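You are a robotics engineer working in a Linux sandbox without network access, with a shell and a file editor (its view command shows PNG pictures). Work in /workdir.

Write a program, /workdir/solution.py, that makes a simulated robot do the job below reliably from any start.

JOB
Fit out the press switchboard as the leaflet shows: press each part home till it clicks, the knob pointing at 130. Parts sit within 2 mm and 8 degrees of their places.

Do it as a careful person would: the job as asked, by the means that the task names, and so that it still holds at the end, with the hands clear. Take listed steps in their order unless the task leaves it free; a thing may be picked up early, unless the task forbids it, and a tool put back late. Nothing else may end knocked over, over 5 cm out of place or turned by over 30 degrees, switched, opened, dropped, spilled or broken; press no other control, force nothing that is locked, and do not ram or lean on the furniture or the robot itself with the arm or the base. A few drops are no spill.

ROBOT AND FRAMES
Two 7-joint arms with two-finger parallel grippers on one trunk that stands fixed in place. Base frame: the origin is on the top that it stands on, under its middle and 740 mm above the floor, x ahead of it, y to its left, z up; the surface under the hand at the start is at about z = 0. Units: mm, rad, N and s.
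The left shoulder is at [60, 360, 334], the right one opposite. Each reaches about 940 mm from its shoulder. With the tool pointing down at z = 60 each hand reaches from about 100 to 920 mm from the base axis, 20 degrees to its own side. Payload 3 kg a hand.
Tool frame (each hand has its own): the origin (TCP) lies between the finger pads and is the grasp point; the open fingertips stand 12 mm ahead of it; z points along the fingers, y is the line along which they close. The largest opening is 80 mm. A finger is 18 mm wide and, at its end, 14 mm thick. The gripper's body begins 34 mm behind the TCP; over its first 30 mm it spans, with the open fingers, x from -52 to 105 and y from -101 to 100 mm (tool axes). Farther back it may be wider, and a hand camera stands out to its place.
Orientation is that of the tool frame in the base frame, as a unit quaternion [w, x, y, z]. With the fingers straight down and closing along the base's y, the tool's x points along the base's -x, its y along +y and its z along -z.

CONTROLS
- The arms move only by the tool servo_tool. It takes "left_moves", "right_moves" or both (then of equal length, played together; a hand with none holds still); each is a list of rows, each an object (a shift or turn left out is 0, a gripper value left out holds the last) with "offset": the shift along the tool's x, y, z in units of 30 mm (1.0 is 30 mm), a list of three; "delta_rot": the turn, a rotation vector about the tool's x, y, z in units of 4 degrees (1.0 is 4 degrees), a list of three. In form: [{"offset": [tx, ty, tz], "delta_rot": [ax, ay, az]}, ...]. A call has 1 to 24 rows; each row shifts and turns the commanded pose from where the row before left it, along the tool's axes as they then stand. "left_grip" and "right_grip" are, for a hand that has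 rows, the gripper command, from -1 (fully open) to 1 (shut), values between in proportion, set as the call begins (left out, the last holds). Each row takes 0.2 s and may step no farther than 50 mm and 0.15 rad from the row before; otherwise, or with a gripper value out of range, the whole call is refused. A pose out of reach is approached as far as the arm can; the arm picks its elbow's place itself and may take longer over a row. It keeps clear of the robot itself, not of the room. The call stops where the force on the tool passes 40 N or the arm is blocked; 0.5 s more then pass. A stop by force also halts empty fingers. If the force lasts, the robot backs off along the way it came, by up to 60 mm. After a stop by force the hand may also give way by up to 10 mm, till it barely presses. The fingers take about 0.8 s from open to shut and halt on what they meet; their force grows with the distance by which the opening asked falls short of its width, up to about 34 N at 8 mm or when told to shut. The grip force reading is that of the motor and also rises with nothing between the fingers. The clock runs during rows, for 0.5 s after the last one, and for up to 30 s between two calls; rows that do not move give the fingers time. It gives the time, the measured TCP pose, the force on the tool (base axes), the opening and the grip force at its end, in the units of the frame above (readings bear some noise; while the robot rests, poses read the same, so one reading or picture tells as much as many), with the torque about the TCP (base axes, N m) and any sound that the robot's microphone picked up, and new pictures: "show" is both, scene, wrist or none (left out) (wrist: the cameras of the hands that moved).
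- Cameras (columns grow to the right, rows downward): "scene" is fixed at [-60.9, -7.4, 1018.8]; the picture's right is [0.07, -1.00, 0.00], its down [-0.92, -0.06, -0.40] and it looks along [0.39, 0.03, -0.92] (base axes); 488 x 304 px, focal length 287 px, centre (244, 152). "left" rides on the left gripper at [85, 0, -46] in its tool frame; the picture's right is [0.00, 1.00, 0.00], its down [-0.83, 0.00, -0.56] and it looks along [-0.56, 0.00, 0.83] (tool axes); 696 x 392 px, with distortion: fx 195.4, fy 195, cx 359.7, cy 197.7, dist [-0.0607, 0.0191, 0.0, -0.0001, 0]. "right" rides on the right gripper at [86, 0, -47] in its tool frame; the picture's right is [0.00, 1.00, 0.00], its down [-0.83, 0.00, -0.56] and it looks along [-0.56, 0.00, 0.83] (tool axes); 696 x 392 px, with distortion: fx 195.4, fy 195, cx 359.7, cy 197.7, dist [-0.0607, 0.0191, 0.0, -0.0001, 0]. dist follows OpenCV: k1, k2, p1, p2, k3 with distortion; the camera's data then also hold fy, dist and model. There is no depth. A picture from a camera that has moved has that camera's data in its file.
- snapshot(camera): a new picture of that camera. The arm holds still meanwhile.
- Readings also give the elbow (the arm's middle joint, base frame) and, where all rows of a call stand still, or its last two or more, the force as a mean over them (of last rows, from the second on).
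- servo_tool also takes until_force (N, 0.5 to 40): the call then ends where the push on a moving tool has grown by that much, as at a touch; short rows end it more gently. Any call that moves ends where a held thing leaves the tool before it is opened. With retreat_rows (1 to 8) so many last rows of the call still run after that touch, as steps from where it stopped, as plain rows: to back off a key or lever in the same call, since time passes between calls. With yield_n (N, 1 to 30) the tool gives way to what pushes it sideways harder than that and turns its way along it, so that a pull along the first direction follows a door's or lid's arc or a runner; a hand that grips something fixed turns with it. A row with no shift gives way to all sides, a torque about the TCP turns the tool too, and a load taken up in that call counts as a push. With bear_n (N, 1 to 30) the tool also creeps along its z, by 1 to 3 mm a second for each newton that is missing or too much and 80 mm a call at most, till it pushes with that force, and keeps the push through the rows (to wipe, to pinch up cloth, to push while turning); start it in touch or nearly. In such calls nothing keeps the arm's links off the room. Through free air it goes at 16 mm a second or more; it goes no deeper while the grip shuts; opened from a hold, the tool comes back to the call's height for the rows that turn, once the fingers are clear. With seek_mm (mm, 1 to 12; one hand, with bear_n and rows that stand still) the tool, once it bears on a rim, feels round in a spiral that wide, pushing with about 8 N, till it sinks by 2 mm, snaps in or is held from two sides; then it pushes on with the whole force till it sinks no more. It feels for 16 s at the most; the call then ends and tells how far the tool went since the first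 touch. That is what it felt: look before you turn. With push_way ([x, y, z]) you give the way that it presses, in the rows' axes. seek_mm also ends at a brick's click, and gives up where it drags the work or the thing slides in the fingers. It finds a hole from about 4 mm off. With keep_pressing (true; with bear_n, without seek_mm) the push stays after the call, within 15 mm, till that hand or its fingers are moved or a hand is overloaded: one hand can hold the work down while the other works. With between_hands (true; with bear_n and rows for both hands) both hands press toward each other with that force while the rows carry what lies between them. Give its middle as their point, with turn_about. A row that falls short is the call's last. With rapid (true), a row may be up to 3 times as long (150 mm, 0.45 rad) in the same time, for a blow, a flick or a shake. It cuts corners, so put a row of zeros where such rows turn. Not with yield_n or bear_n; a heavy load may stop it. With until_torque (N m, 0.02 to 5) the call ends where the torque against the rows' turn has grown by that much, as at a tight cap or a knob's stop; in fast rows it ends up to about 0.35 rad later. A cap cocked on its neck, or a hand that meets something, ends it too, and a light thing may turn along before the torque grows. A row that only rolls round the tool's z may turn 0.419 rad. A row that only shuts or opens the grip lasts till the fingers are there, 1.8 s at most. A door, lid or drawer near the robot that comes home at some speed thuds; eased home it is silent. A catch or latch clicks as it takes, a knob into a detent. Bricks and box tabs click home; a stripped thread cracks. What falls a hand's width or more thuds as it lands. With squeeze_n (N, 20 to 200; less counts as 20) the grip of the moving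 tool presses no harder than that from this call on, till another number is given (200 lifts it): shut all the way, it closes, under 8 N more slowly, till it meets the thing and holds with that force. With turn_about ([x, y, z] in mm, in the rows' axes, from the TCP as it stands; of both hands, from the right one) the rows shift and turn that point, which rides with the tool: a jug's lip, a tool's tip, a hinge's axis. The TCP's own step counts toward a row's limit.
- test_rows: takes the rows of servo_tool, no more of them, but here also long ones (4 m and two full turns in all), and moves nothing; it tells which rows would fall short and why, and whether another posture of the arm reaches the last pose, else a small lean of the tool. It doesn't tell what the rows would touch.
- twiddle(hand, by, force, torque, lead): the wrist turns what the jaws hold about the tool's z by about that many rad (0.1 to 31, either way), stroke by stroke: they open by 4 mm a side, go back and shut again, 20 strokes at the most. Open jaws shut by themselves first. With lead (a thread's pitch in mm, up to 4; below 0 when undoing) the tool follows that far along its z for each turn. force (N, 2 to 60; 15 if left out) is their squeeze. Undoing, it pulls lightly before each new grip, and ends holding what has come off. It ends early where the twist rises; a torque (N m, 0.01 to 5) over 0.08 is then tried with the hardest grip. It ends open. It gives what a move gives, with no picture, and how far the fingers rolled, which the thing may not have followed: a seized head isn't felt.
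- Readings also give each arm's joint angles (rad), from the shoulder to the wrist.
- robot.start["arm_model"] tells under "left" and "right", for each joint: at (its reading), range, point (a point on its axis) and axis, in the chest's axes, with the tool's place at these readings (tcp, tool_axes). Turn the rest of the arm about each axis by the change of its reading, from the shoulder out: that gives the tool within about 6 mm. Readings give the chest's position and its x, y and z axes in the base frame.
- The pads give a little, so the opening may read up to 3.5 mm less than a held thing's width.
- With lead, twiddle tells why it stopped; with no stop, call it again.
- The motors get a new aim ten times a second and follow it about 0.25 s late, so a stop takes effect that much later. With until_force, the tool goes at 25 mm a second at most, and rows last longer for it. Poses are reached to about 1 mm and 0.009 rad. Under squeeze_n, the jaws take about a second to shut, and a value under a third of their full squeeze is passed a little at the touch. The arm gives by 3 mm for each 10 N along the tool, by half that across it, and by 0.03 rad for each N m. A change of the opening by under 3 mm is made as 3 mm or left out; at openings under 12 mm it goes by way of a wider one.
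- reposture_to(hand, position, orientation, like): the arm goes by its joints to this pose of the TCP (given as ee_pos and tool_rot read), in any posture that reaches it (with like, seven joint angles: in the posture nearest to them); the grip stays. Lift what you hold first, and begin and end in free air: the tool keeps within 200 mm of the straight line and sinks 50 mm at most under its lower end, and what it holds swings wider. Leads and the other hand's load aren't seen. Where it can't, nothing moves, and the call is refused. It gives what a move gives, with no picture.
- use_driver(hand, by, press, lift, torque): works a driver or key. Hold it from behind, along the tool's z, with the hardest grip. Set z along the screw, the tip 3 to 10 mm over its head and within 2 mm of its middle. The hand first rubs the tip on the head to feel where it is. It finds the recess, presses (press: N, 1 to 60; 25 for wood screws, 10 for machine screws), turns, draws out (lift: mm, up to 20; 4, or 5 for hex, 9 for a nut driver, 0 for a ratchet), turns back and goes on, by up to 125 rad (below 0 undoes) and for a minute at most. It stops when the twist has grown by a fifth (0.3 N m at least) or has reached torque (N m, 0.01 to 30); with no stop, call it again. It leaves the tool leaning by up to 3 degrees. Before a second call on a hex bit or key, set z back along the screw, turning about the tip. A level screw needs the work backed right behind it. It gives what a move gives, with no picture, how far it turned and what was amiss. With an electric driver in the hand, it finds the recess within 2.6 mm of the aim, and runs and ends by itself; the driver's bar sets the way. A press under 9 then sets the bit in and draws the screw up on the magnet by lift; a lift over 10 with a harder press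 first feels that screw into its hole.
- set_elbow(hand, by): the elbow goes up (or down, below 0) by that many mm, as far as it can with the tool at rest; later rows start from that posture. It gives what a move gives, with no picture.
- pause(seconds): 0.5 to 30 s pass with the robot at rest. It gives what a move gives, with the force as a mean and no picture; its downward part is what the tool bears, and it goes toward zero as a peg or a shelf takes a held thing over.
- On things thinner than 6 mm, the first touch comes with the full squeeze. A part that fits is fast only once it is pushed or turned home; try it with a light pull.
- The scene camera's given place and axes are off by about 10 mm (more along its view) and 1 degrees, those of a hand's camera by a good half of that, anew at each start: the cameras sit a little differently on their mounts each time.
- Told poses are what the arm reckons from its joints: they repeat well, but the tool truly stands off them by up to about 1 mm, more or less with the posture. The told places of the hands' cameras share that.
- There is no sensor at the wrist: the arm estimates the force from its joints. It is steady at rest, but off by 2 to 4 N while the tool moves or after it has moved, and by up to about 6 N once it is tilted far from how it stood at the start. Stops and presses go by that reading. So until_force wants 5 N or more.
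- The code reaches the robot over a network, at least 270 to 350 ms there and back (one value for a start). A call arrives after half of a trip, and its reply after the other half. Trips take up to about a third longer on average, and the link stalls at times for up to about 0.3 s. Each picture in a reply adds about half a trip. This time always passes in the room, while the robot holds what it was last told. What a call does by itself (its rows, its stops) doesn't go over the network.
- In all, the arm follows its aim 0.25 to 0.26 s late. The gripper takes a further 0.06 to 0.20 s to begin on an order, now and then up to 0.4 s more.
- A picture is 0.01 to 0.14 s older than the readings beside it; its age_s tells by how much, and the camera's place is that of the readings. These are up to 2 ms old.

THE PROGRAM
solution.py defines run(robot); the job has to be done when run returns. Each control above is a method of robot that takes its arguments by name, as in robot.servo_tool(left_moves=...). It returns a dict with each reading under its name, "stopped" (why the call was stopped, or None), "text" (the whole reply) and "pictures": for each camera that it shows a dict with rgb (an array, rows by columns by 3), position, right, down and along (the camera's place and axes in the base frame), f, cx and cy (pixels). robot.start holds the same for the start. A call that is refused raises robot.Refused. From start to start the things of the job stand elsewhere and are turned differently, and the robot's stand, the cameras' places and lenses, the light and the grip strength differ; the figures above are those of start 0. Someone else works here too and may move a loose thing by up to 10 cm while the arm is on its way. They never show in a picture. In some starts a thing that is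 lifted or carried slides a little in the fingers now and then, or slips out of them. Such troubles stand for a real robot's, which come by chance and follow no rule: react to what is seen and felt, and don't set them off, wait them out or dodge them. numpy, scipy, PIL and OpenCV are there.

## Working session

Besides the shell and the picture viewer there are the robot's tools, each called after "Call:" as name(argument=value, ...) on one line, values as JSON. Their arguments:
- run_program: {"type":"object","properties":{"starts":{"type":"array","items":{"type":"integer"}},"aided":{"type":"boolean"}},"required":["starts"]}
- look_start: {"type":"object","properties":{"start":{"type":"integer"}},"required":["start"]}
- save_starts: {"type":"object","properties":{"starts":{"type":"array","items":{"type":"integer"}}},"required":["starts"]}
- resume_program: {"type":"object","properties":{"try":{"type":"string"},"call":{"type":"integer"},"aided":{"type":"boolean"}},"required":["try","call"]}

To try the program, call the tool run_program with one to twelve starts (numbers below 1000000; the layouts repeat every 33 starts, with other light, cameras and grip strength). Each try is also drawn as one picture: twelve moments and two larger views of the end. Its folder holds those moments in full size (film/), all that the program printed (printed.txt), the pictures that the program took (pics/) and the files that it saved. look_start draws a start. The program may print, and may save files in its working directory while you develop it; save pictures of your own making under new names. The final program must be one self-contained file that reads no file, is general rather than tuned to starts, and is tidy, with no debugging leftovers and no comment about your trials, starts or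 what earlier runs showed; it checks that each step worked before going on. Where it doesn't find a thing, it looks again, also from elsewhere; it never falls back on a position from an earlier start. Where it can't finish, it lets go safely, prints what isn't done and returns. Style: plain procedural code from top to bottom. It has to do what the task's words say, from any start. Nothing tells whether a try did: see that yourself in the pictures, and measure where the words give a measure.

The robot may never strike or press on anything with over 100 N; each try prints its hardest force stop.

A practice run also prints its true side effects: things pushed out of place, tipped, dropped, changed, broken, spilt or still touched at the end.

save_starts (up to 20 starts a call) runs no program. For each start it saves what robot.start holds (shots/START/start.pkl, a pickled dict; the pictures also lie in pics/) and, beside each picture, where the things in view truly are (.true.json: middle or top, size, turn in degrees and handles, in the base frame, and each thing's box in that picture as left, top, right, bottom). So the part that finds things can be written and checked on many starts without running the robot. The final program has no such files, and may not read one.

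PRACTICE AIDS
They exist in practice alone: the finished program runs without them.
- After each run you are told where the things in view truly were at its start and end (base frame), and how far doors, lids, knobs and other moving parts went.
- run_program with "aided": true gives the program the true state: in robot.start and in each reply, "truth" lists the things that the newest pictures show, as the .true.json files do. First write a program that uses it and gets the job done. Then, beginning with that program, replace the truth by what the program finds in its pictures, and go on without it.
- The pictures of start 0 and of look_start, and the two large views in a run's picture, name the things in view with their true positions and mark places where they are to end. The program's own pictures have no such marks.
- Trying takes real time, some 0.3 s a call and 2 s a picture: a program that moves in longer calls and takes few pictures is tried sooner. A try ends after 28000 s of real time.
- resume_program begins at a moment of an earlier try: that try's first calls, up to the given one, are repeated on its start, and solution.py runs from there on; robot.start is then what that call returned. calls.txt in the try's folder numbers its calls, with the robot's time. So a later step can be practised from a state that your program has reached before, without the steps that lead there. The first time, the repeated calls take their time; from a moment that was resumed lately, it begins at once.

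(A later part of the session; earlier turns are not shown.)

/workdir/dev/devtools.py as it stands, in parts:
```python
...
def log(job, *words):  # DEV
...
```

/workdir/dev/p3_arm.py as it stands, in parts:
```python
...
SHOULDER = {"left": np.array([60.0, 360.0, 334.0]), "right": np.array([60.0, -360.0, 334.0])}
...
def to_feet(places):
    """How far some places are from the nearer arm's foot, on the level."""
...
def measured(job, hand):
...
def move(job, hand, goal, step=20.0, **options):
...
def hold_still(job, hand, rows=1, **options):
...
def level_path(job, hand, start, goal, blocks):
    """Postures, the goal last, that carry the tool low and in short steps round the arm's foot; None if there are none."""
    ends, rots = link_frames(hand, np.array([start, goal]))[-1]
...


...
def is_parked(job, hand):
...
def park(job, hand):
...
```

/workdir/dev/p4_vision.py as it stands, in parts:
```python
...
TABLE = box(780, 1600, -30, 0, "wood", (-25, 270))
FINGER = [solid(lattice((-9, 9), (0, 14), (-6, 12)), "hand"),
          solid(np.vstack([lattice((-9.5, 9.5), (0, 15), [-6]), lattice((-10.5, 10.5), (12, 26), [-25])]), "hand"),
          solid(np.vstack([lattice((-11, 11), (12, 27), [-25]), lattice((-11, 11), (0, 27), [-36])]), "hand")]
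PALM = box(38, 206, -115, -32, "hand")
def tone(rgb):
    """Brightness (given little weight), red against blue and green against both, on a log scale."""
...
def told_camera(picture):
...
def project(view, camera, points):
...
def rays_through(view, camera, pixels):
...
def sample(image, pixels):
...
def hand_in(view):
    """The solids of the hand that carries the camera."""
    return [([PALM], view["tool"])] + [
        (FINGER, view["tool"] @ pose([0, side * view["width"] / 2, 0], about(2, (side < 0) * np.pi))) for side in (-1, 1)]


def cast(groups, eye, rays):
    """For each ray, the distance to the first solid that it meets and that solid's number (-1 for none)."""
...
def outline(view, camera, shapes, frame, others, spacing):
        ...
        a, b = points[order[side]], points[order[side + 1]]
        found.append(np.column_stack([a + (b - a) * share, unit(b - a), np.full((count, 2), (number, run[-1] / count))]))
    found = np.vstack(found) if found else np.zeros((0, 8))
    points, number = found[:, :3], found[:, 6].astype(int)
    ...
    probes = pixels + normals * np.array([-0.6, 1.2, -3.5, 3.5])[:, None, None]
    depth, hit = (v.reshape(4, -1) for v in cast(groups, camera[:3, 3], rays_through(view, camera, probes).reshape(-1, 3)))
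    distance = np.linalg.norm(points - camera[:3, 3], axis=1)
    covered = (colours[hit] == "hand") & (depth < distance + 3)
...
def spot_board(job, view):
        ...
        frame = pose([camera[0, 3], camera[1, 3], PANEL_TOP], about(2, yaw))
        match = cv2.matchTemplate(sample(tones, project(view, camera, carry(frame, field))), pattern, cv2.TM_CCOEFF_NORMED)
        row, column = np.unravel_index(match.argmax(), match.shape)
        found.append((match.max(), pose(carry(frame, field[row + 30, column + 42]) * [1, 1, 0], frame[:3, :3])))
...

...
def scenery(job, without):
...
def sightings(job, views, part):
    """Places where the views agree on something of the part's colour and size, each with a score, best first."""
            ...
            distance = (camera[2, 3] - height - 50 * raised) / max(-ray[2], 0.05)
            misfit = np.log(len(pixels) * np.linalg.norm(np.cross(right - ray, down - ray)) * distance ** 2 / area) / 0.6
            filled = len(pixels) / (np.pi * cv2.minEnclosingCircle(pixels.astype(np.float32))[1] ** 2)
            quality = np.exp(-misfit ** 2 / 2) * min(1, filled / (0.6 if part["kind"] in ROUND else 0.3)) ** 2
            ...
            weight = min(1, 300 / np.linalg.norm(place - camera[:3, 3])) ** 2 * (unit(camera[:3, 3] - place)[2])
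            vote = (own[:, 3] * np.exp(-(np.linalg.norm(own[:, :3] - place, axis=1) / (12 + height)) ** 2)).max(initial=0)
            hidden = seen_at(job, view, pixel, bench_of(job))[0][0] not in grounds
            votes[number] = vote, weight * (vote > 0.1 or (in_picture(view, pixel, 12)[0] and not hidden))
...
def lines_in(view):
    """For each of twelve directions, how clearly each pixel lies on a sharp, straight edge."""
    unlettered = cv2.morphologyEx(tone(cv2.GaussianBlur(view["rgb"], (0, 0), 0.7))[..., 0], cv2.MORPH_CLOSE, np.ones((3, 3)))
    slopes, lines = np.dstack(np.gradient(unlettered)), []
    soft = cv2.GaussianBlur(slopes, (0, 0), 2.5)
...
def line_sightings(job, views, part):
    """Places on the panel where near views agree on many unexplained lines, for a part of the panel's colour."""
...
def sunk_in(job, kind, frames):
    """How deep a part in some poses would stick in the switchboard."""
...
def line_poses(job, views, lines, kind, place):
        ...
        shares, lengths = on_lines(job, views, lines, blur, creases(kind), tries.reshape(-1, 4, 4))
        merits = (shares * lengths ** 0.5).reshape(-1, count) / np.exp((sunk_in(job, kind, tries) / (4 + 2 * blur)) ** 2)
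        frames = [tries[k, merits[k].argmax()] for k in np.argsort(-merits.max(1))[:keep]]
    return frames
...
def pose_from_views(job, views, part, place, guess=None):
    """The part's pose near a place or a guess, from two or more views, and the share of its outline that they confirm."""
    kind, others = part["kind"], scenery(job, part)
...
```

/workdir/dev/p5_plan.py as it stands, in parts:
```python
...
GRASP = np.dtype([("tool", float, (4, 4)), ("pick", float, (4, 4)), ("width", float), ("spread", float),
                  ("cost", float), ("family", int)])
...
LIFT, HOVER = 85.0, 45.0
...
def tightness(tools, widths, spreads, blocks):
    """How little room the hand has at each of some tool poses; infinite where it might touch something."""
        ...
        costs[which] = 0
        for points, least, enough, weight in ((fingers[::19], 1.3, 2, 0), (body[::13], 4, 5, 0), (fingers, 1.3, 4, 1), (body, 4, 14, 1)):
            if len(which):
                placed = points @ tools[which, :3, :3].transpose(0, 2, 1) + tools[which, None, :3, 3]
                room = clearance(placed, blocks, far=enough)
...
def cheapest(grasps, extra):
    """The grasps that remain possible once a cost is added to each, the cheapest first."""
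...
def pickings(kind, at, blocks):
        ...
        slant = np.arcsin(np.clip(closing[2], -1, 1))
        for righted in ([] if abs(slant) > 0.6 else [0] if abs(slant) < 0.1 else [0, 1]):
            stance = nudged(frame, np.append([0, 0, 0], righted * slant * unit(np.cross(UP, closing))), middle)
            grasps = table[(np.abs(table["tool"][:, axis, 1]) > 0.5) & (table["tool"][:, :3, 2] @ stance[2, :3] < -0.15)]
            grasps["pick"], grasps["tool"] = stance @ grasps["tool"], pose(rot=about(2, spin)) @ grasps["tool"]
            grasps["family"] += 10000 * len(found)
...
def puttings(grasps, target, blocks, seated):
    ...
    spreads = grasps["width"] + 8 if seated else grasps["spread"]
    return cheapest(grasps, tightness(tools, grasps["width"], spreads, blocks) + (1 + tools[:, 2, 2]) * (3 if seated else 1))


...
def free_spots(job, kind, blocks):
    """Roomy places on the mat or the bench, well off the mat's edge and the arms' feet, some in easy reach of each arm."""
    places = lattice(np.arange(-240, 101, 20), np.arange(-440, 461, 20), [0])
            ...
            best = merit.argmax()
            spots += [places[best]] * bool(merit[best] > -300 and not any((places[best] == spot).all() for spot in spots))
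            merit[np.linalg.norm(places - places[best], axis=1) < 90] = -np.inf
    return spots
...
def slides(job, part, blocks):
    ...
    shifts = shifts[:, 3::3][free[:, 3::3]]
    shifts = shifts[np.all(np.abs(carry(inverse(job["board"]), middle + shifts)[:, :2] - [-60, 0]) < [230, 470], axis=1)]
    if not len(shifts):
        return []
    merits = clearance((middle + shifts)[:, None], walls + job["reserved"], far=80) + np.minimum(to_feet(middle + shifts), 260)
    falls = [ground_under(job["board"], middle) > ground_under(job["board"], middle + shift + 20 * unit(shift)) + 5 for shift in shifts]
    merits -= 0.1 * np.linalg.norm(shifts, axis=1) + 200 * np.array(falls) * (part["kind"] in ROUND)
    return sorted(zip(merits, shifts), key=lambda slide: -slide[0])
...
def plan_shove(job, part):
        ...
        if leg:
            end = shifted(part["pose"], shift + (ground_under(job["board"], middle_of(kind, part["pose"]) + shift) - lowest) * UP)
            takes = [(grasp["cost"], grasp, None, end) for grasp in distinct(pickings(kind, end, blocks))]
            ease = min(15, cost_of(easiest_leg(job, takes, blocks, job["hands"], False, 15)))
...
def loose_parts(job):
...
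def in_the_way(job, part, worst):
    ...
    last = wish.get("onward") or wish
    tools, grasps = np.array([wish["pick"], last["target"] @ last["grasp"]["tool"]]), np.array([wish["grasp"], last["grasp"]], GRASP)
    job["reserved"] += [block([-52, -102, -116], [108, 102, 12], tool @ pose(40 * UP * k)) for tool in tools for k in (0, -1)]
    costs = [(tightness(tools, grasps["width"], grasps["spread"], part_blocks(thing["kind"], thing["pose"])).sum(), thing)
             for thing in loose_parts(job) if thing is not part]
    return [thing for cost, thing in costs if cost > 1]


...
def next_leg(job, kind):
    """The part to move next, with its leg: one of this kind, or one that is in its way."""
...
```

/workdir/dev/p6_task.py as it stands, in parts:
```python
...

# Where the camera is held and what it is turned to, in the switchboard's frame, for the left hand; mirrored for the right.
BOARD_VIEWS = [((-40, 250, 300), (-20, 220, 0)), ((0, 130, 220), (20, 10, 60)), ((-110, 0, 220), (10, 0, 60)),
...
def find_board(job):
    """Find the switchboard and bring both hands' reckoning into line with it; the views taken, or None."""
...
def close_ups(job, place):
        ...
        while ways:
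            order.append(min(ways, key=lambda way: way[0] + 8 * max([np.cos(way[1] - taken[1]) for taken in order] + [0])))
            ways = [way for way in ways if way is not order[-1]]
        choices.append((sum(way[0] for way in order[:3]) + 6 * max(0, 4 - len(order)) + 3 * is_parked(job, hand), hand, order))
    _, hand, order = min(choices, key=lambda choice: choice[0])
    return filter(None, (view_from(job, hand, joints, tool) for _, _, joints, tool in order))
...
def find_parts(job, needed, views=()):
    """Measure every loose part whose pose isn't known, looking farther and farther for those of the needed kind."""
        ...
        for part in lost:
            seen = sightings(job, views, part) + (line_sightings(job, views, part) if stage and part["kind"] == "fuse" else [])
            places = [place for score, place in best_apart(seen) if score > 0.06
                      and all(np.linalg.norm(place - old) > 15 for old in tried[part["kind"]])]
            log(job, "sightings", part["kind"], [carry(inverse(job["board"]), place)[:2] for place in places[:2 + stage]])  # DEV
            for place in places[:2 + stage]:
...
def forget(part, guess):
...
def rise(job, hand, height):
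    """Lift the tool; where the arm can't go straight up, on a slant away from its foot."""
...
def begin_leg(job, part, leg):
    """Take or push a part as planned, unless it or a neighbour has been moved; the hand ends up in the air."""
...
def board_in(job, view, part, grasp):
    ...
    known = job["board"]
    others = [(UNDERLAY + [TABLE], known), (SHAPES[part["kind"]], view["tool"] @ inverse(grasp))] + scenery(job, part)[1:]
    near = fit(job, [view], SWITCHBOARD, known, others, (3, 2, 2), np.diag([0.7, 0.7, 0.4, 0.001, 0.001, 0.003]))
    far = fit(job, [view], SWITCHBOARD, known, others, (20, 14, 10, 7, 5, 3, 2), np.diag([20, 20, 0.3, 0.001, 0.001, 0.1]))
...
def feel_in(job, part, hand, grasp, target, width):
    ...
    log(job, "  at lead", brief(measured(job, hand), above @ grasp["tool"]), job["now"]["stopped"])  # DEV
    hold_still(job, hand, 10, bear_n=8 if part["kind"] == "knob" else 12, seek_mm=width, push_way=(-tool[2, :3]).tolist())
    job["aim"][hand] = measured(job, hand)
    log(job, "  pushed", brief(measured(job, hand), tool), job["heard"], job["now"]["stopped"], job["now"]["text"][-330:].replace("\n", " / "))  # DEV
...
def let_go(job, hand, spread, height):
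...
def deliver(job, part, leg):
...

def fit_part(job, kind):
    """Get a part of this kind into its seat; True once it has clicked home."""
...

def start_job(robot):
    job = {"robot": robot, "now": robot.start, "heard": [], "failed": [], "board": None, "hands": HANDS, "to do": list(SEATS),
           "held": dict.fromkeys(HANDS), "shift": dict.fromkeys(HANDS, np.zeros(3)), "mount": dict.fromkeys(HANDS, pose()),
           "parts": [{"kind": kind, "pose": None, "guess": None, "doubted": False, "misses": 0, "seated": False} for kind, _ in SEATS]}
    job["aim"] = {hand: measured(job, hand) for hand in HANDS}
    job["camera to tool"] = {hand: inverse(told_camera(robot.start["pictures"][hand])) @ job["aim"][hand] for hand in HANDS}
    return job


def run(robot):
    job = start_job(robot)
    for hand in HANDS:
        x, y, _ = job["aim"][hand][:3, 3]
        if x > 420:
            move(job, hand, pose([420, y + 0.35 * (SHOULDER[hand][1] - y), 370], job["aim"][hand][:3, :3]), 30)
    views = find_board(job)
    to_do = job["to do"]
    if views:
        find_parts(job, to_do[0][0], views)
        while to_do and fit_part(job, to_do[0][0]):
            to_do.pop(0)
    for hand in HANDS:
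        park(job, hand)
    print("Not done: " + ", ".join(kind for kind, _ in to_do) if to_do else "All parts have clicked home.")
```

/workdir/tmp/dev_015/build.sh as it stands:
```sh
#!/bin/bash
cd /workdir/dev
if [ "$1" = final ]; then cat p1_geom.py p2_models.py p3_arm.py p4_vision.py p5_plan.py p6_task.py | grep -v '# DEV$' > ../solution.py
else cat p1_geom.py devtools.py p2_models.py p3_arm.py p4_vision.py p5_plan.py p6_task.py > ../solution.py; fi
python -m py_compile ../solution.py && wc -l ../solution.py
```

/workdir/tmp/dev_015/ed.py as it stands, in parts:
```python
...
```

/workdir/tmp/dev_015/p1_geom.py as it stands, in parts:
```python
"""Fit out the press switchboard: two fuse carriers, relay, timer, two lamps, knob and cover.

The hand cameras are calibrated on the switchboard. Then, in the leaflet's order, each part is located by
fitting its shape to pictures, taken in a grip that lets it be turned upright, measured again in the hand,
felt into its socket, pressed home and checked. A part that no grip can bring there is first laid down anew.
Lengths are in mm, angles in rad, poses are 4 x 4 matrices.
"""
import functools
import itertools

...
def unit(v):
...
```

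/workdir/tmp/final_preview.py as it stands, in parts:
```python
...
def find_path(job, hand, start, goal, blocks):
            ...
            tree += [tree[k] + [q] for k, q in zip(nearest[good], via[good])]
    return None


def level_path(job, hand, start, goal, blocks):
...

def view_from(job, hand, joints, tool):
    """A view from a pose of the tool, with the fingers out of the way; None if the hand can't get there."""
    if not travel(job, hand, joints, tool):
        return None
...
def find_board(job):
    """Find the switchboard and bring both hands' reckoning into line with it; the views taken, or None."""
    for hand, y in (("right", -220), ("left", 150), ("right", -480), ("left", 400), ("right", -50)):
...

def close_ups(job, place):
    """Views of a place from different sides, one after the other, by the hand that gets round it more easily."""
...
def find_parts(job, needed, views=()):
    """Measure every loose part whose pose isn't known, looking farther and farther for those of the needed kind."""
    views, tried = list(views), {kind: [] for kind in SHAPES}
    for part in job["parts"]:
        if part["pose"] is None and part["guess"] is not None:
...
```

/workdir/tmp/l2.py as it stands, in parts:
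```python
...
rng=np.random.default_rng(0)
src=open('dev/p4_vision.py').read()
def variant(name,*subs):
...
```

```bash
cd /workdir; cp -r dev tmp/dev_backup_035; cat > /tmp/e1.py <<'E'
from ed import *
between('p1_geom.py', '"""Fit out', 'import functools', '''"""Fit out the press switchboard: two fuse carriers, relay, timer, two lamps, knob and cover.

The hand cameras are calibrated on the switchboard. Then, in the leaflet's order, each part is located by fitting
its shape to pictures, taken in a grip that lets it be turned upright, checked in the hand, felt into its socket
and pressed till it clicks. A part that no grip can bring there is first laid down anew or pushed into the open,
a neighbour in its way is moved aside, and a part that has been moved or lost is looked for again.
Lengths are in mm, angles in rad, poses are 4 x 4 matrices.
"""
''')
sub('p3_arm.py', '"""Postures, the goal last, that carry the tool low and in short steps round the arm\'s foot; None if there are none."""',
    '"""Postures, the goal last, that carry the tool low and in short steps round the arm\'s foot; or None."""')
sub('p4_vision.py', '"""The part\'s pose near a place or a guess, from two or more views, and the share of its outline that they confirm."""',
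    '"""The part\'s pose near a place or a guess, from several views, and the share of its outline that they confirm."""')
sub('p5_plan.py', '"""Roomy places on the mat or the bench, well off the mat\'s edge and the arms\' feet, some in easy reach of each arm."""',
    '"""Roomy places on the mat or the bench, off the mat\'s edge and the arms\' feet, some in easy reach of each arm."""')
sub('p6_task.py', "# Where the camera is held and what it is turned to, in the switchboard's frame, for the left hand; mirrored for the right.",
    "# Where the left camera is held and what it is turned to, in the switchboard's frame; mirrored for the right one.")
sub('p5_plan.py', '''        for points, least, enough, weight in ((fingers[::19], 1.3, 2, 0), (body[::13], 4, 5, 0), (fingers, 1.3, 4, 1), (body, 4, 14, 1)):
''', '''        for points, least, enough, weight in ((fingers[::19], 1.3, 2, 0), (body[::13], 4, 5, 0),
                                              (fingers, 1.3, 4, 1), (body, 4, 14, 1)):
''')
sub('p5_plan.py', '''    tools, grasps = np.array([wish["pick"], last["target"] @ last["grasp"]["tool"]]), np.array([wish["grasp"], last["grasp"]], GRASP)
''', '''    tools = np.array([wish["pick"], last["target"] @ last["grasp"]["tool"]])
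    grasps = np.array([wish["grasp"], last["grasp"]], GRASP)
''')
sub('p5_plan.py', '''    merits = clearance((middle + shifts)[:, None], walls + job["reserved"], far=80) + np.minimum(to_feet(middle + shifts), 260)
    falls = [ground_under(job["board"], middle) > ground_under(job["board"], middle + shift + 20 * unit(shift)) + 5 for shift in shifts]
''', '''    ends, ground = middle + shifts, ground_under(job["board"], middle)
    merits = clearance(ends[:, None], walls + job["reserved"], far=80) + np.minimum(to_feet(ends), 260)
    falls = [ground_under(job["board"], beyond) < ground - 5 for beyond in ends + 20 * unit(shifts)]
''')
sub('p5_plan.py', '''    shifts = shifts[np.all(np.abs(carry(inverse(job["board"]), middle + shifts)[:, :2] - [-60, 0]) < [230, 470], axis=1)]
''', '''    on_board = carry(inverse(job["board"]), middle + shifts)
    shifts = shifts[np.all(np.abs(on_board[:, :2] - [-60, 0]) < [230, 470], axis=1)]
''')
sub('p5_plan.py', '''            end = shifted(part["pose"], shift + (ground_under(job["board"], middle_of(kind, part["pose"]) + shift) - lowest) * UP)
''', '''            ground = ground_under(job["board"], middle_of(kind, part["pose"]) + shift)
            end = shifted(part["pose"], shift + (ground - lowest) * UP)
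''')
sub('p5_plan.py', '''    return cheapest(grasps, tightness(tools, grasps["width"], spreads, blocks) + (1 + tools[:, 2, 2]) * (3 if seated else 1))
''', '''    lean = (1 + tools[:, 2, 2]) * (3 if seated else 1)
    return cheapest(grasps, tightness(tools, grasps["width"], spreads, blocks) + lean)
''')
sub('p5_plan.py', '''            grasps = table[(np.abs(table["tool"][:, axis, 1]) > 0.5) & (table["tool"][:, :3, 2] @ stance[2, :3] < -0.15)]
''', '''            downward = table["tool"][:, :3, 2] @ stance[2, :3] < -0.15
            grasps = table[(np.abs(table["tool"][:, axis, 1]) > 0.5) & downward]
''')
sub('p5_plan.py', '''([] if abs(slant) > 0.6 else''', '''([] if abs(slant) > 0.62 else''')
sub('p5_plan.py', '''            spots += [places[best]] * bool(merit[best] > -300 and not any((places[best] == spot).all() for spot in spots))
''', '''            if merit[best] > -300 and not any((places[best] == spot).all() for spot in spots):
                spots.append(places[best])
''')
sub('p5_plan.py', '''    costs = [(tightness(tools, grasps["width"], grasps["spread"], part_blocks(thing["kind"], thing["pose"])).sum(), thing)
             for thing in loose_parts(job) if thing is not part]
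    return [thing for cost, thing in costs if cost > 1]
''', '''    return [thing for thing in loose_parts(job) if thing is not part and
            tightness(tools, grasps["width"], grasps["spread"], part_blocks(thing["kind"], thing["pose"])).sum() > 1]
''')
sub('p4_vision.py', '''            misfit = np.log(len(pixels) * np.linalg.norm(np.cross(right - ray, down - ray)) * distance ** 2 / area) / 0.6
''', '''            pixel_area = np.linalg.norm(np.cross(right - ray, down - ray)) * distance ** 2
            misfit = np.log(len(pixels) * pixel_area / area) / 0.6
''')
sub('p4_vision.py', '''            vote = (own[:, 3] * np.exp(-(np.linalg.norm(own[:, :3] - place, axis=1) / (12 + height)) ** 2)).max(initial=0)
''', '''            nearness = np.exp(-(np.linalg.norm(own[:, :3] - place, axis=1) / (12 + height)) ** 2)
            vote = (own[:, 3] * nearness).max(initial=0)
''')
sub('p4_vision.py', '''    unlettered = cv2.morphologyEx(tone(cv2.GaussianBlur(view["rgb"], (0, 0), 0.7))[..., 0], cv2.MORPH_CLOSE, np.ones((3, 3)))
''', '''    brightness = tone(cv2.GaussianBlur(view["rgb"], (0, 0), 0.7))[..., 0]
    unlettered = cv2.morphologyEx(brightness, cv2.MORPH_CLOSE, np.ones((3, 3)))
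''')
sub('p4_vision.py', '''        merits = (shares * lengths ** 0.5).reshape(-1, count) / np.exp((sunk_in(job, kind, tries) / (4 + 2 * blur)) ** 2)
''', '''        sunk = sunk_in(job, kind, tries) / (4 + 2 * blur)
        merits = (shares * lengths ** 0.5).reshape(-1, count) / np.exp(sunk ** 2)
''')
sub('p4_vision.py', '''    depth, hit = (v.reshape(4, -1) for v in cast(groups, camera[:3, 3], rays_through(view, camera, probes).reshape(-1, 3)))
''', '''    rays = rays_through(view, camera, probes).reshape(-1, 3)
    depth, hit = (values.reshape(4, -1) for values in cast(groups, camera[:3, 3], rays))
''')
sub('p4_vision.py', '''        match = cv2.matchTemplate(sample(tones, project(view, camera, carry(frame, field))), pattern, cv2.TM_CCOEFF_NORMED)
''', '''        from_above = sample(tones, project(view, camera, carry(frame, field)))
        match = cv2.matchTemplate(from_above, pattern, cv2.TM_CCOEFF_NORMED)
''')
sub('p4_vision.py', '''    return [([PALM], view["tool"])] + [
        (FINGER, view["tool"] @ pose([0, side * view["width"] / 2, 0], about(2, (side < 0) * np.pi))) for side in (-1, 1)]
''', '''    fingers = [pose([0, side * view["width"] / 2, 0], about(2, (side < 0) * np.pi)) for side in (-1, 1)]
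    return [([PALM], view["tool"])] + [(FINGER, view["tool"] @ finger) for finger in fingers]
''')
sub('p4_vision.py', '''        found.append(np.column_stack([a + (b - a) * share, unit(b - a), np.full((count, 2), (number, run[-1] / count))]))
''', '''        tags = np.full((count, 2), (number, run[-1] / count))
        found.append(np.column_stack([a + (b - a) * share, unit(b - a), tags]))
''')
sub('p6_task.py', '''            seen = sightings(job, views, part) + (line_sightings(job, views, part) if stage and part["kind"] == "fuse" else [])
''', '''            seen = sightings(job, views, part)
            if stage and part["kind"] == "fuse":
                seen += line_sightings(job, views, part)
''')
sub('p6_task.py', '''    others = [(UNDERLAY + [TABLE], known), (SHAPES[part["kind"]], view["tool"] @ inverse(grasp))] + scenery(job, part)[1:]
''', '''    held = SHAPES[part["kind"]], view["tool"] @ inverse(grasp)
    others = [(UNDERLAY + [TABLE], known), held] + scenery(job, part)[1:]
''')
sub('p6_task.py', '''    hold_still(job, hand, 10, bear_n=8 if part["kind"] == "knob" else 12, seek_mm=width, push_way=(-tool[2, :3]).tolist())
''', '''    force = 8 if part["kind"] == "knob" else 12
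    hold_still(job, hand, 10, bear_n=force, seek_mm=width, push_way=(-tool[2, :3]).tolist())
''')
sub('p6_task.py', '''            order.append(min(ways, key=lambda way: way[0] + 8 * max([np.cos(way[1] - taken[1]) for taken in order] + [0])))
            ways = [way for way in ways if way is not order[-1]]
        choices.append((sum(way[0] for way in order[:3]) + 6 * max(0, 4 - len(order)) + 3 * is_parked(job, hand), hand, order))
''', '''            costs = [way[0] + 8 * max([np.cos(way[1] - taken[1]) for taken in order] + [0]) for way in ways]
            order.append(ways.pop(np.argmin(costs)))
        cost = sum(way[0] for way in order[:3]) + 6 * max(0, 4 - len(order)) + 3 * is_parked(job, hand)
        choices.append((cost, hand, order))
''')
between('p6_task.py', 'def start_job(robot):', None, '''def start_job(robot):
    """All that the program knows and keeps track of."""
    job = {"robot": robot, "now": robot.start, "heard": [], "failed": [], "board": None, "to do": list(SEATS),
           "hands": HANDS, "held": dict.fromkeys(HANDS), "shift": dict.fromkeys(HANDS, np.zeros(3)),
           "mount": dict.fromkeys(HANDS, pose()), "aim": {}, "camera to tool": {},
           "parts": [{"kind": kind, "pose": None, "guess": None, "doubted": False, "misses": 0, "seated": False}
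                     for kind, _ in SEATS]}
    for hand in HANDS:
        job["aim"][hand] = measured(job, hand)
        job["camera to tool"][hand] = inverse(told_camera(robot.start["pictures"][hand])) @ job["aim"][hand]
    return job


def run(robot):
    job = start_job(robot)
    for hand in HANDS:
        x, y, _ = job["aim"][hand][:3, 3]
        if x > 420:
            move(job, hand, pose([420, y + 0.35 * (SHOULDER[hand][1] - y), 370], job["aim"][hand][:3, :3]), 30)
    views = find_board(job)
    to_do = job["to do"]
    while views is not None and to_do and fit_part(job, to_do[0][0], views):
        to_do.pop(0)
    for hand in HANDS:
        park(job, hand)
    print("Not done: " + ", ".join(kind for kind, _ in to_do) if to_do else "All parts have clicked home.")
''')
between('p6_task.py', 'def fit_part(job, kind):', 'def start_job', '''def empty_hands(job):
    """Set down whatever is held, right where it is, and lift both hands clear."""
    for hand in HANDS:
        here = job["aim"][hand] = measured(job, hand)
        if job["held"][hand]:
            move(job, hand, shifted(here, (ground_under(job["board"], here[:3, 3]) - here[2, 3]) * UP), until_force=10)
            let_go(job, hand, min(80, job["held"][hand] + 12), LIFT)
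        elif here[2, 3] < 120:
            rise(job, hand, LIFT)


def fit_part(job, kind, views):
    """Get a part of this kind into its seat, given some new views of the bench; True once it has clicked home."""
    job["reserved"] = []
    for _ in range(14):
        try:
            find_parts(job, kind, views)
            views.clear()
            part, leg = next_leg(job, kind)
            if not leg:
                return False
            begin_leg(job, part, leg)
            if job["held"][leg["hand"]]:
                deliver(job, part, leg)
        except (job["robot"].Refused, ValueError) as trouble:
            print("Looking at the loose parts anew after this trouble:", trouble)
            log(job, "Traceback", __import__("traceback").format_exc())  # DEV
            empty_hands(job)
            views.clear()
            for part in loose_parts(job):
                forget(part, part["pose"])
        if sum(part["seated"] for part in job["parts"]) + len(job["to do"]) > len(SEATS):
            return True
    return False


''')
E
cd dev; PYTHONPATH=. python /tmp/e1.py; head -3 p3_arm.py | cat -A | cut -c1-40; tail -3 p3_arm.py | cat -A | cut -c1-60; grep -n "find_parts" p6_task.py
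```

```text
$
# --------------------------------------
$
                found.append((cost + nod, joints, tool))$
    return sorted(found, key=lambda way: way[0])$
$
138:def find_parts(job, needed, views=()):
489:            find_parts(job, kind, views)
```

```bash
cd /workdir; cat > /tmp/e1.py <<'E'
from ed import *
between('p6_task.py', 'def fit_part(job, kind, views):', 'def start_job', '''def make_a_move(job, kind):
    """Find the loose parts and move the one that is next; False if there is no move to make or it broke off."""
    try:
        find_parts(job, kind)
        part, leg = next_leg(job, kind)
        if leg:
            begin_leg(job, part, leg)
            if job["held"][leg["hand"]]:
                deliver(job, part, leg)
        return bool(leg)
    except (job["robot"].Refused, ValueError) as trouble:
        print("A move broke off:", trouble)
        log(job, "Traceback", __import__("traceback").format_exc())  # DEV
        empty_hands(job)
        return False


def fit_part(job, kind):
    """Get a part of this kind into its seat; True once it has clicked home. When stuck, all is measured anew."""
    waiting, job["reserved"], tries = [part for part in job["parts"] if not part["seated"]], [], 18
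    while tries > 0 and not any(part["seated"] for part in waiting):
        tries -= 1
        if not make_a_move(job, kind):
            log(job, "stuck", kind)  # DEV
            tries -= 5
            for part in loose_parts(job):
                forget(part, part["pose"])
    return any(part["seated"] for part in waiting)


''')
sub('p6_task.py', '''    views = find_board(job)
    to_do = job["to do"]
    while views is not None and to_do and fit_part(job, to_do[0][0], views):
        to_do.pop(0)
''', '''    to_do = job["to do"]
    if find_board(job):
        while to_do and fit_part(job, to_do[0][0]):
            to_do.pop(0)
''')
sub('p6_task.py', '''def find_parts(job, needed, views=()):''', '''def find_parts(job, needed):''')
sub('p6_task.py', '''    views, tried = list(views), {kind: [] for kind in SHAPES}
''', '''    views, tried = job.pop("first views", []), {kind: [] for kind in SHAPES}
''')
sub('p6_task.py', '''    """Find the switchboard and bring both hands' reckoning into line with it; the views taken, or None."""''',
 '''    """Find the switchboard and bring both hands' reckoning into line with it; False if it isn't found."""''')
between('p6_task.py', '''    else:
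        return None
    hand, more''', 'def close_ups', '''    else:
        return False
    hand, more = other(hand), []
    board = calibrate(job, hand, more)
    if board is None:
        job["hands"] = [other(hand)]
    else:
        shift = job["shift"][hand] = job["board"][:3, 3] - board[:3, 3]
        job["aim"][hand] = shifted(job["aim"][hand], shift)
        views += [{**view, "told": shifted(view["told"], shift), "tool": shifted(view["tool"], shift)} for view in more]
    job["first views"] = views
    return True


''')
E
cd dev; PYTHONPATH=. python /tmp/e1.py
sed -i '1s/^$/\n/' p3_arm.py; sed -i '$ d' p3_arm.py; tail -2 p3_arm.py | cat -A | cut -c1-60
cat > ../tmp/wrap.py <<'E'
"""wrap long lines at the outermost comma / for / if inside brackets"""
import ast, sys, io, tokenize
for f in sys.argv[1:]:
    src = open(f).read()
    before = ast.dump(ast.parse(src))
    skip = set()
    while True:
        lines = src.split("\n")
        long = [i for i, l in enumerate(lines) if len(l) > 120 and not l.endswith("# DEV") and l not in skip]
        if not long: break
        i = long[0]; stack = []; cands = []
        toks = list(tokenize.generate_tokens(io.StringIO(src).readline))
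        for k, t in enumerate(toks):
            if t.start[0] - 1 == i and stack and k and toks[k-1].end[0] - 1 == i:
                rank = 0 if t.string == "for" else 1 if t.string == "if" else 2 if toks[k-1].string == "," else None
                rest = lines[i][t.start[1]:]
                if rank is not None and len(lines[i][:t.start[1]].rstrip()) <= 120 and stack[-1] + len(rest) <= 120 and len(rest) > 8:
                    cands.append((len(stack), rank, -t.start[1], stack[-1]))
            if t.type == tokenize.OP and t.string in "([{": stack.append(t.end[1])
            if t.type == tokenize.OP and t.string in ")]}": stack.pop()
        if not cands:
            print("cannot", f, lines[i]); skip.add(lines[i]); continue
        _, _, col, ind = min(cands)
        new = [lines[i][:-col].rstrip(), " " * ind + lines[i][-col:]]
        print("\n".join(new))
        lines[i:i+1] = new
        src = "\n".join(lines)
    assert ast.dump(ast.parse(src)) == before
    open(f, "w").write(src)
E
python ../tmp/wrap.py p?_*.py; cd ..; dev/build.sh final; cp solution.py tmp/final_preview.py; dev/build.sh; python tmp/lint.py tmp/final_preview.py
```

```text
                found.append((cost + nod, joints, tool))$
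    return sorted(found, key=lambda way: way[0])$
    return [lathe([(22, 0), (20.3, 13.5), (18, 16.5), (13, 18)], colour),
            lathe([(12.2, 0), (12.2, -9.5), (10, -11)], "brass")]
    view = {"hand": hand, "rgb": picture["rgb"].astype(np.float32), "told": told,
            "tool": told @ job["camera to tool"][hand],
        a, b = (project(view, camera, edges[:, k] @ frames[:, :3, :3].transpose(0, 2, 1) + frames[:, None, :3, 3])
                for k in (0, 1))
        rays = [ray[spread < 1.5]
                for ray, spread, weight in zip(rays, spreads, weights) if weight > max(5, max(weights) / 4)]
    return [at @ middle @ pose(rot=about(1, flip) @ about(2, spin)) @ inverse(middle) for flip in flips
            for spin in spins]
    return [laid(kind, at[:3, :3], way, middle, ground_under(board, middle))
            for way in ways[np.argsort(ways @ at[2, :3])]]
GRIPS = {"fuse": [(0, (-22, -6.5, 8), (22, 6.5, 25)), (0, (-30, -11, 0), (30, 11, 8)),
                  (1, (-20, -7.2, 8), (20, 7.2, 25)),
    moves = np.array([pose(spot, about(2, yaw)) for spot in free_spots(job, kind, blocks)
                      for yaw in np.arange(12) * np.pi / 6])
            onward = [(cost, leg["grasp"], at @ flat @ leg["grasp"]["tool"], leg["target"])
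                      for cost, leg in zip(costs[len(firsts):], seconds)]
            best = {"hand": hand, "pick": starts[k], "shift": shift, "postures": [joints[strains.argmin()]],
                    "cost": cost}
    job["reserved"] += [block([-52, -102, -116], [108, 102, 12], tool @ pose(40 * UP * k)) for tool in tools
                        for k in (0, -1)]
    plans = sorted(((part, plan_leg(job, part)) for part in wanted),
                   key=lambda plan: cost_of(plan[1]) + 3 * plan[0]["misses"])
    blockers = ((blocker, plan_leg(job, blocker)) for part in wanted if least > 9
                for blocker in in_the_way(job, part, least))
                [((-60, 520, 330), (-60, 520, 0)), ((-220, 170, 330), (-250, 170, 0)),
                 ((120, 240, 300), (200, 220, 0))]]
            fits = [fit(job, [view], SWITCHBOARD, shifted(level, way * view["told"][:3, 2]), ground,
                        (20, 14, 10, 7, 5, 3, 2))
    far = fit(job, [view], SWITCHBOARD, known, others, (20, 14, 10, 7, 5, 3, 2),
              np.diag([20, 20, 0.3, 0.001, 0.001, 0.1]))
2128 ../solution.py
2184 ../solution.py
undefined {'trouble'}
2129 lines; max len 120
```

```bash
cd /workdir; cat > /tmp/e1.py <<'E'
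from ed import *
sub('p4_vision.py', '''    view = {"hand": hand, "rgb": picture["rgb"].astype(np.float32), "told": told,
            "tool": told @ job["camera to tool"][hand],
            "width": opening(job, hand), "bend": picture["dist"][:2],
''', '''    view = {"hand": hand, "rgb": picture["rgb"].astype(np.float32), "told": told,
            "tool": told @ job["camera to tool"][hand], "width": opening(job, hand), "bend": picture["dist"][:2],
''')
sub('p4_vision.py', '''        rays = [ray[spread < 1.5]
                for ray, spread, weight in zip(rays, spreads, weights) if weight > max(5, max(weights) / 4)]
''', '''        rays = [ray[spread < 1.5] for ray, spread, weight in zip(rays, spreads, weights)
                if weight > max(5, max(weights) / 4)]
''')
sub('p4_vision.py', '''@ inverse(middle) for flip in flips
            for spin in spins]''', '''@ inverse(middle)
            for flip in flips for spin in spins]''')
sub('p5_plan.py', '''                  (1, (-20, -7.2, 8), (20, 7.2, 25)),
                  (1, (-28, -12, 0), (28, 12, 8)), (2, (-12, -6.5, 0), (12, 6.5, 26))],
''', '''                  (1, (-20, -7.2, 8), (20, 7.2, 25)), (1, (-28, -12, 0), (28, 12, 8)),
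                  (2, (-12, -6.5, 0), (12, 6.5, 26))],
''')
sub('p5_plan.py', '''tool @ pose(40 * UP * k)) for tool in tools
                        for k in (0, -1)]''', '''tool @ pose(40 * UP * k))
                        for tool in tools for k in (0, -1)]''')
sub('p6_task.py', '''            fits = [fit(job, [view], SWITCHBOARD, shifted(level, way * view["told"][:3, 2]), ground,
                        (20, 14, 10, 7, 5, 3, 2))
                    for way in (-12, 0, 12)]
''', '''            fits = [fit(job, [view], SWITCHBOARD, shifted(level, way * view["told"][:3, 2]), ground, WIDE_SEARCH)
                    for way in (-12, 0, 12)]
''')
sub('p6_task.py', '''    far = fit(job, [view], SWITCHBOARD, known, others, (20, 14, 10, 7, 5, 3, 2),
              np.diag([20, 20, 0.3, 0.001, 0.001, 0.1]))
''', '''    far = fit(job, [view], SWITCHBOARD, known, others, WIDE_SEARCH, np.diag([20, 20, 0.3, 0.001, 0.001, 0.1]))
''')
sub('p6_task.py', '''

def view_from(''', '''WIDE_SEARCH = (20, 14, 10, 7, 5, 3, 2)


def view_from(''')
E
cd dev; PYTHONPATH=. python /tmp/e1.py; cd ..; dev/build.sh final; cp solution.py tmp/final_preview.py; dev/build.sh; python tmp/lint.py tmp/final_preview.py; grep -n -B3 -A3 "^WIDE" dev/p6_task.py
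```

```text
2126 ../solution.py
2182 ../solution.py
undefined {'trouble'}
2127 lines; max len 120
11-                 ((-50, 70, 270), (-10, 50, 60))],
12-                [((-60, 520, 330), (-60, 520, 0)), ((-220, 170, 330), (-250, 170, 0)),
13-                 ((120, 240, 300), (200, 220, 0))]]
14:WIDE_SEARCH = (20, 14, 10, 7, 5, 3, 2)
15-
16-
17-def view_from(job, hand, joints, tool):
```

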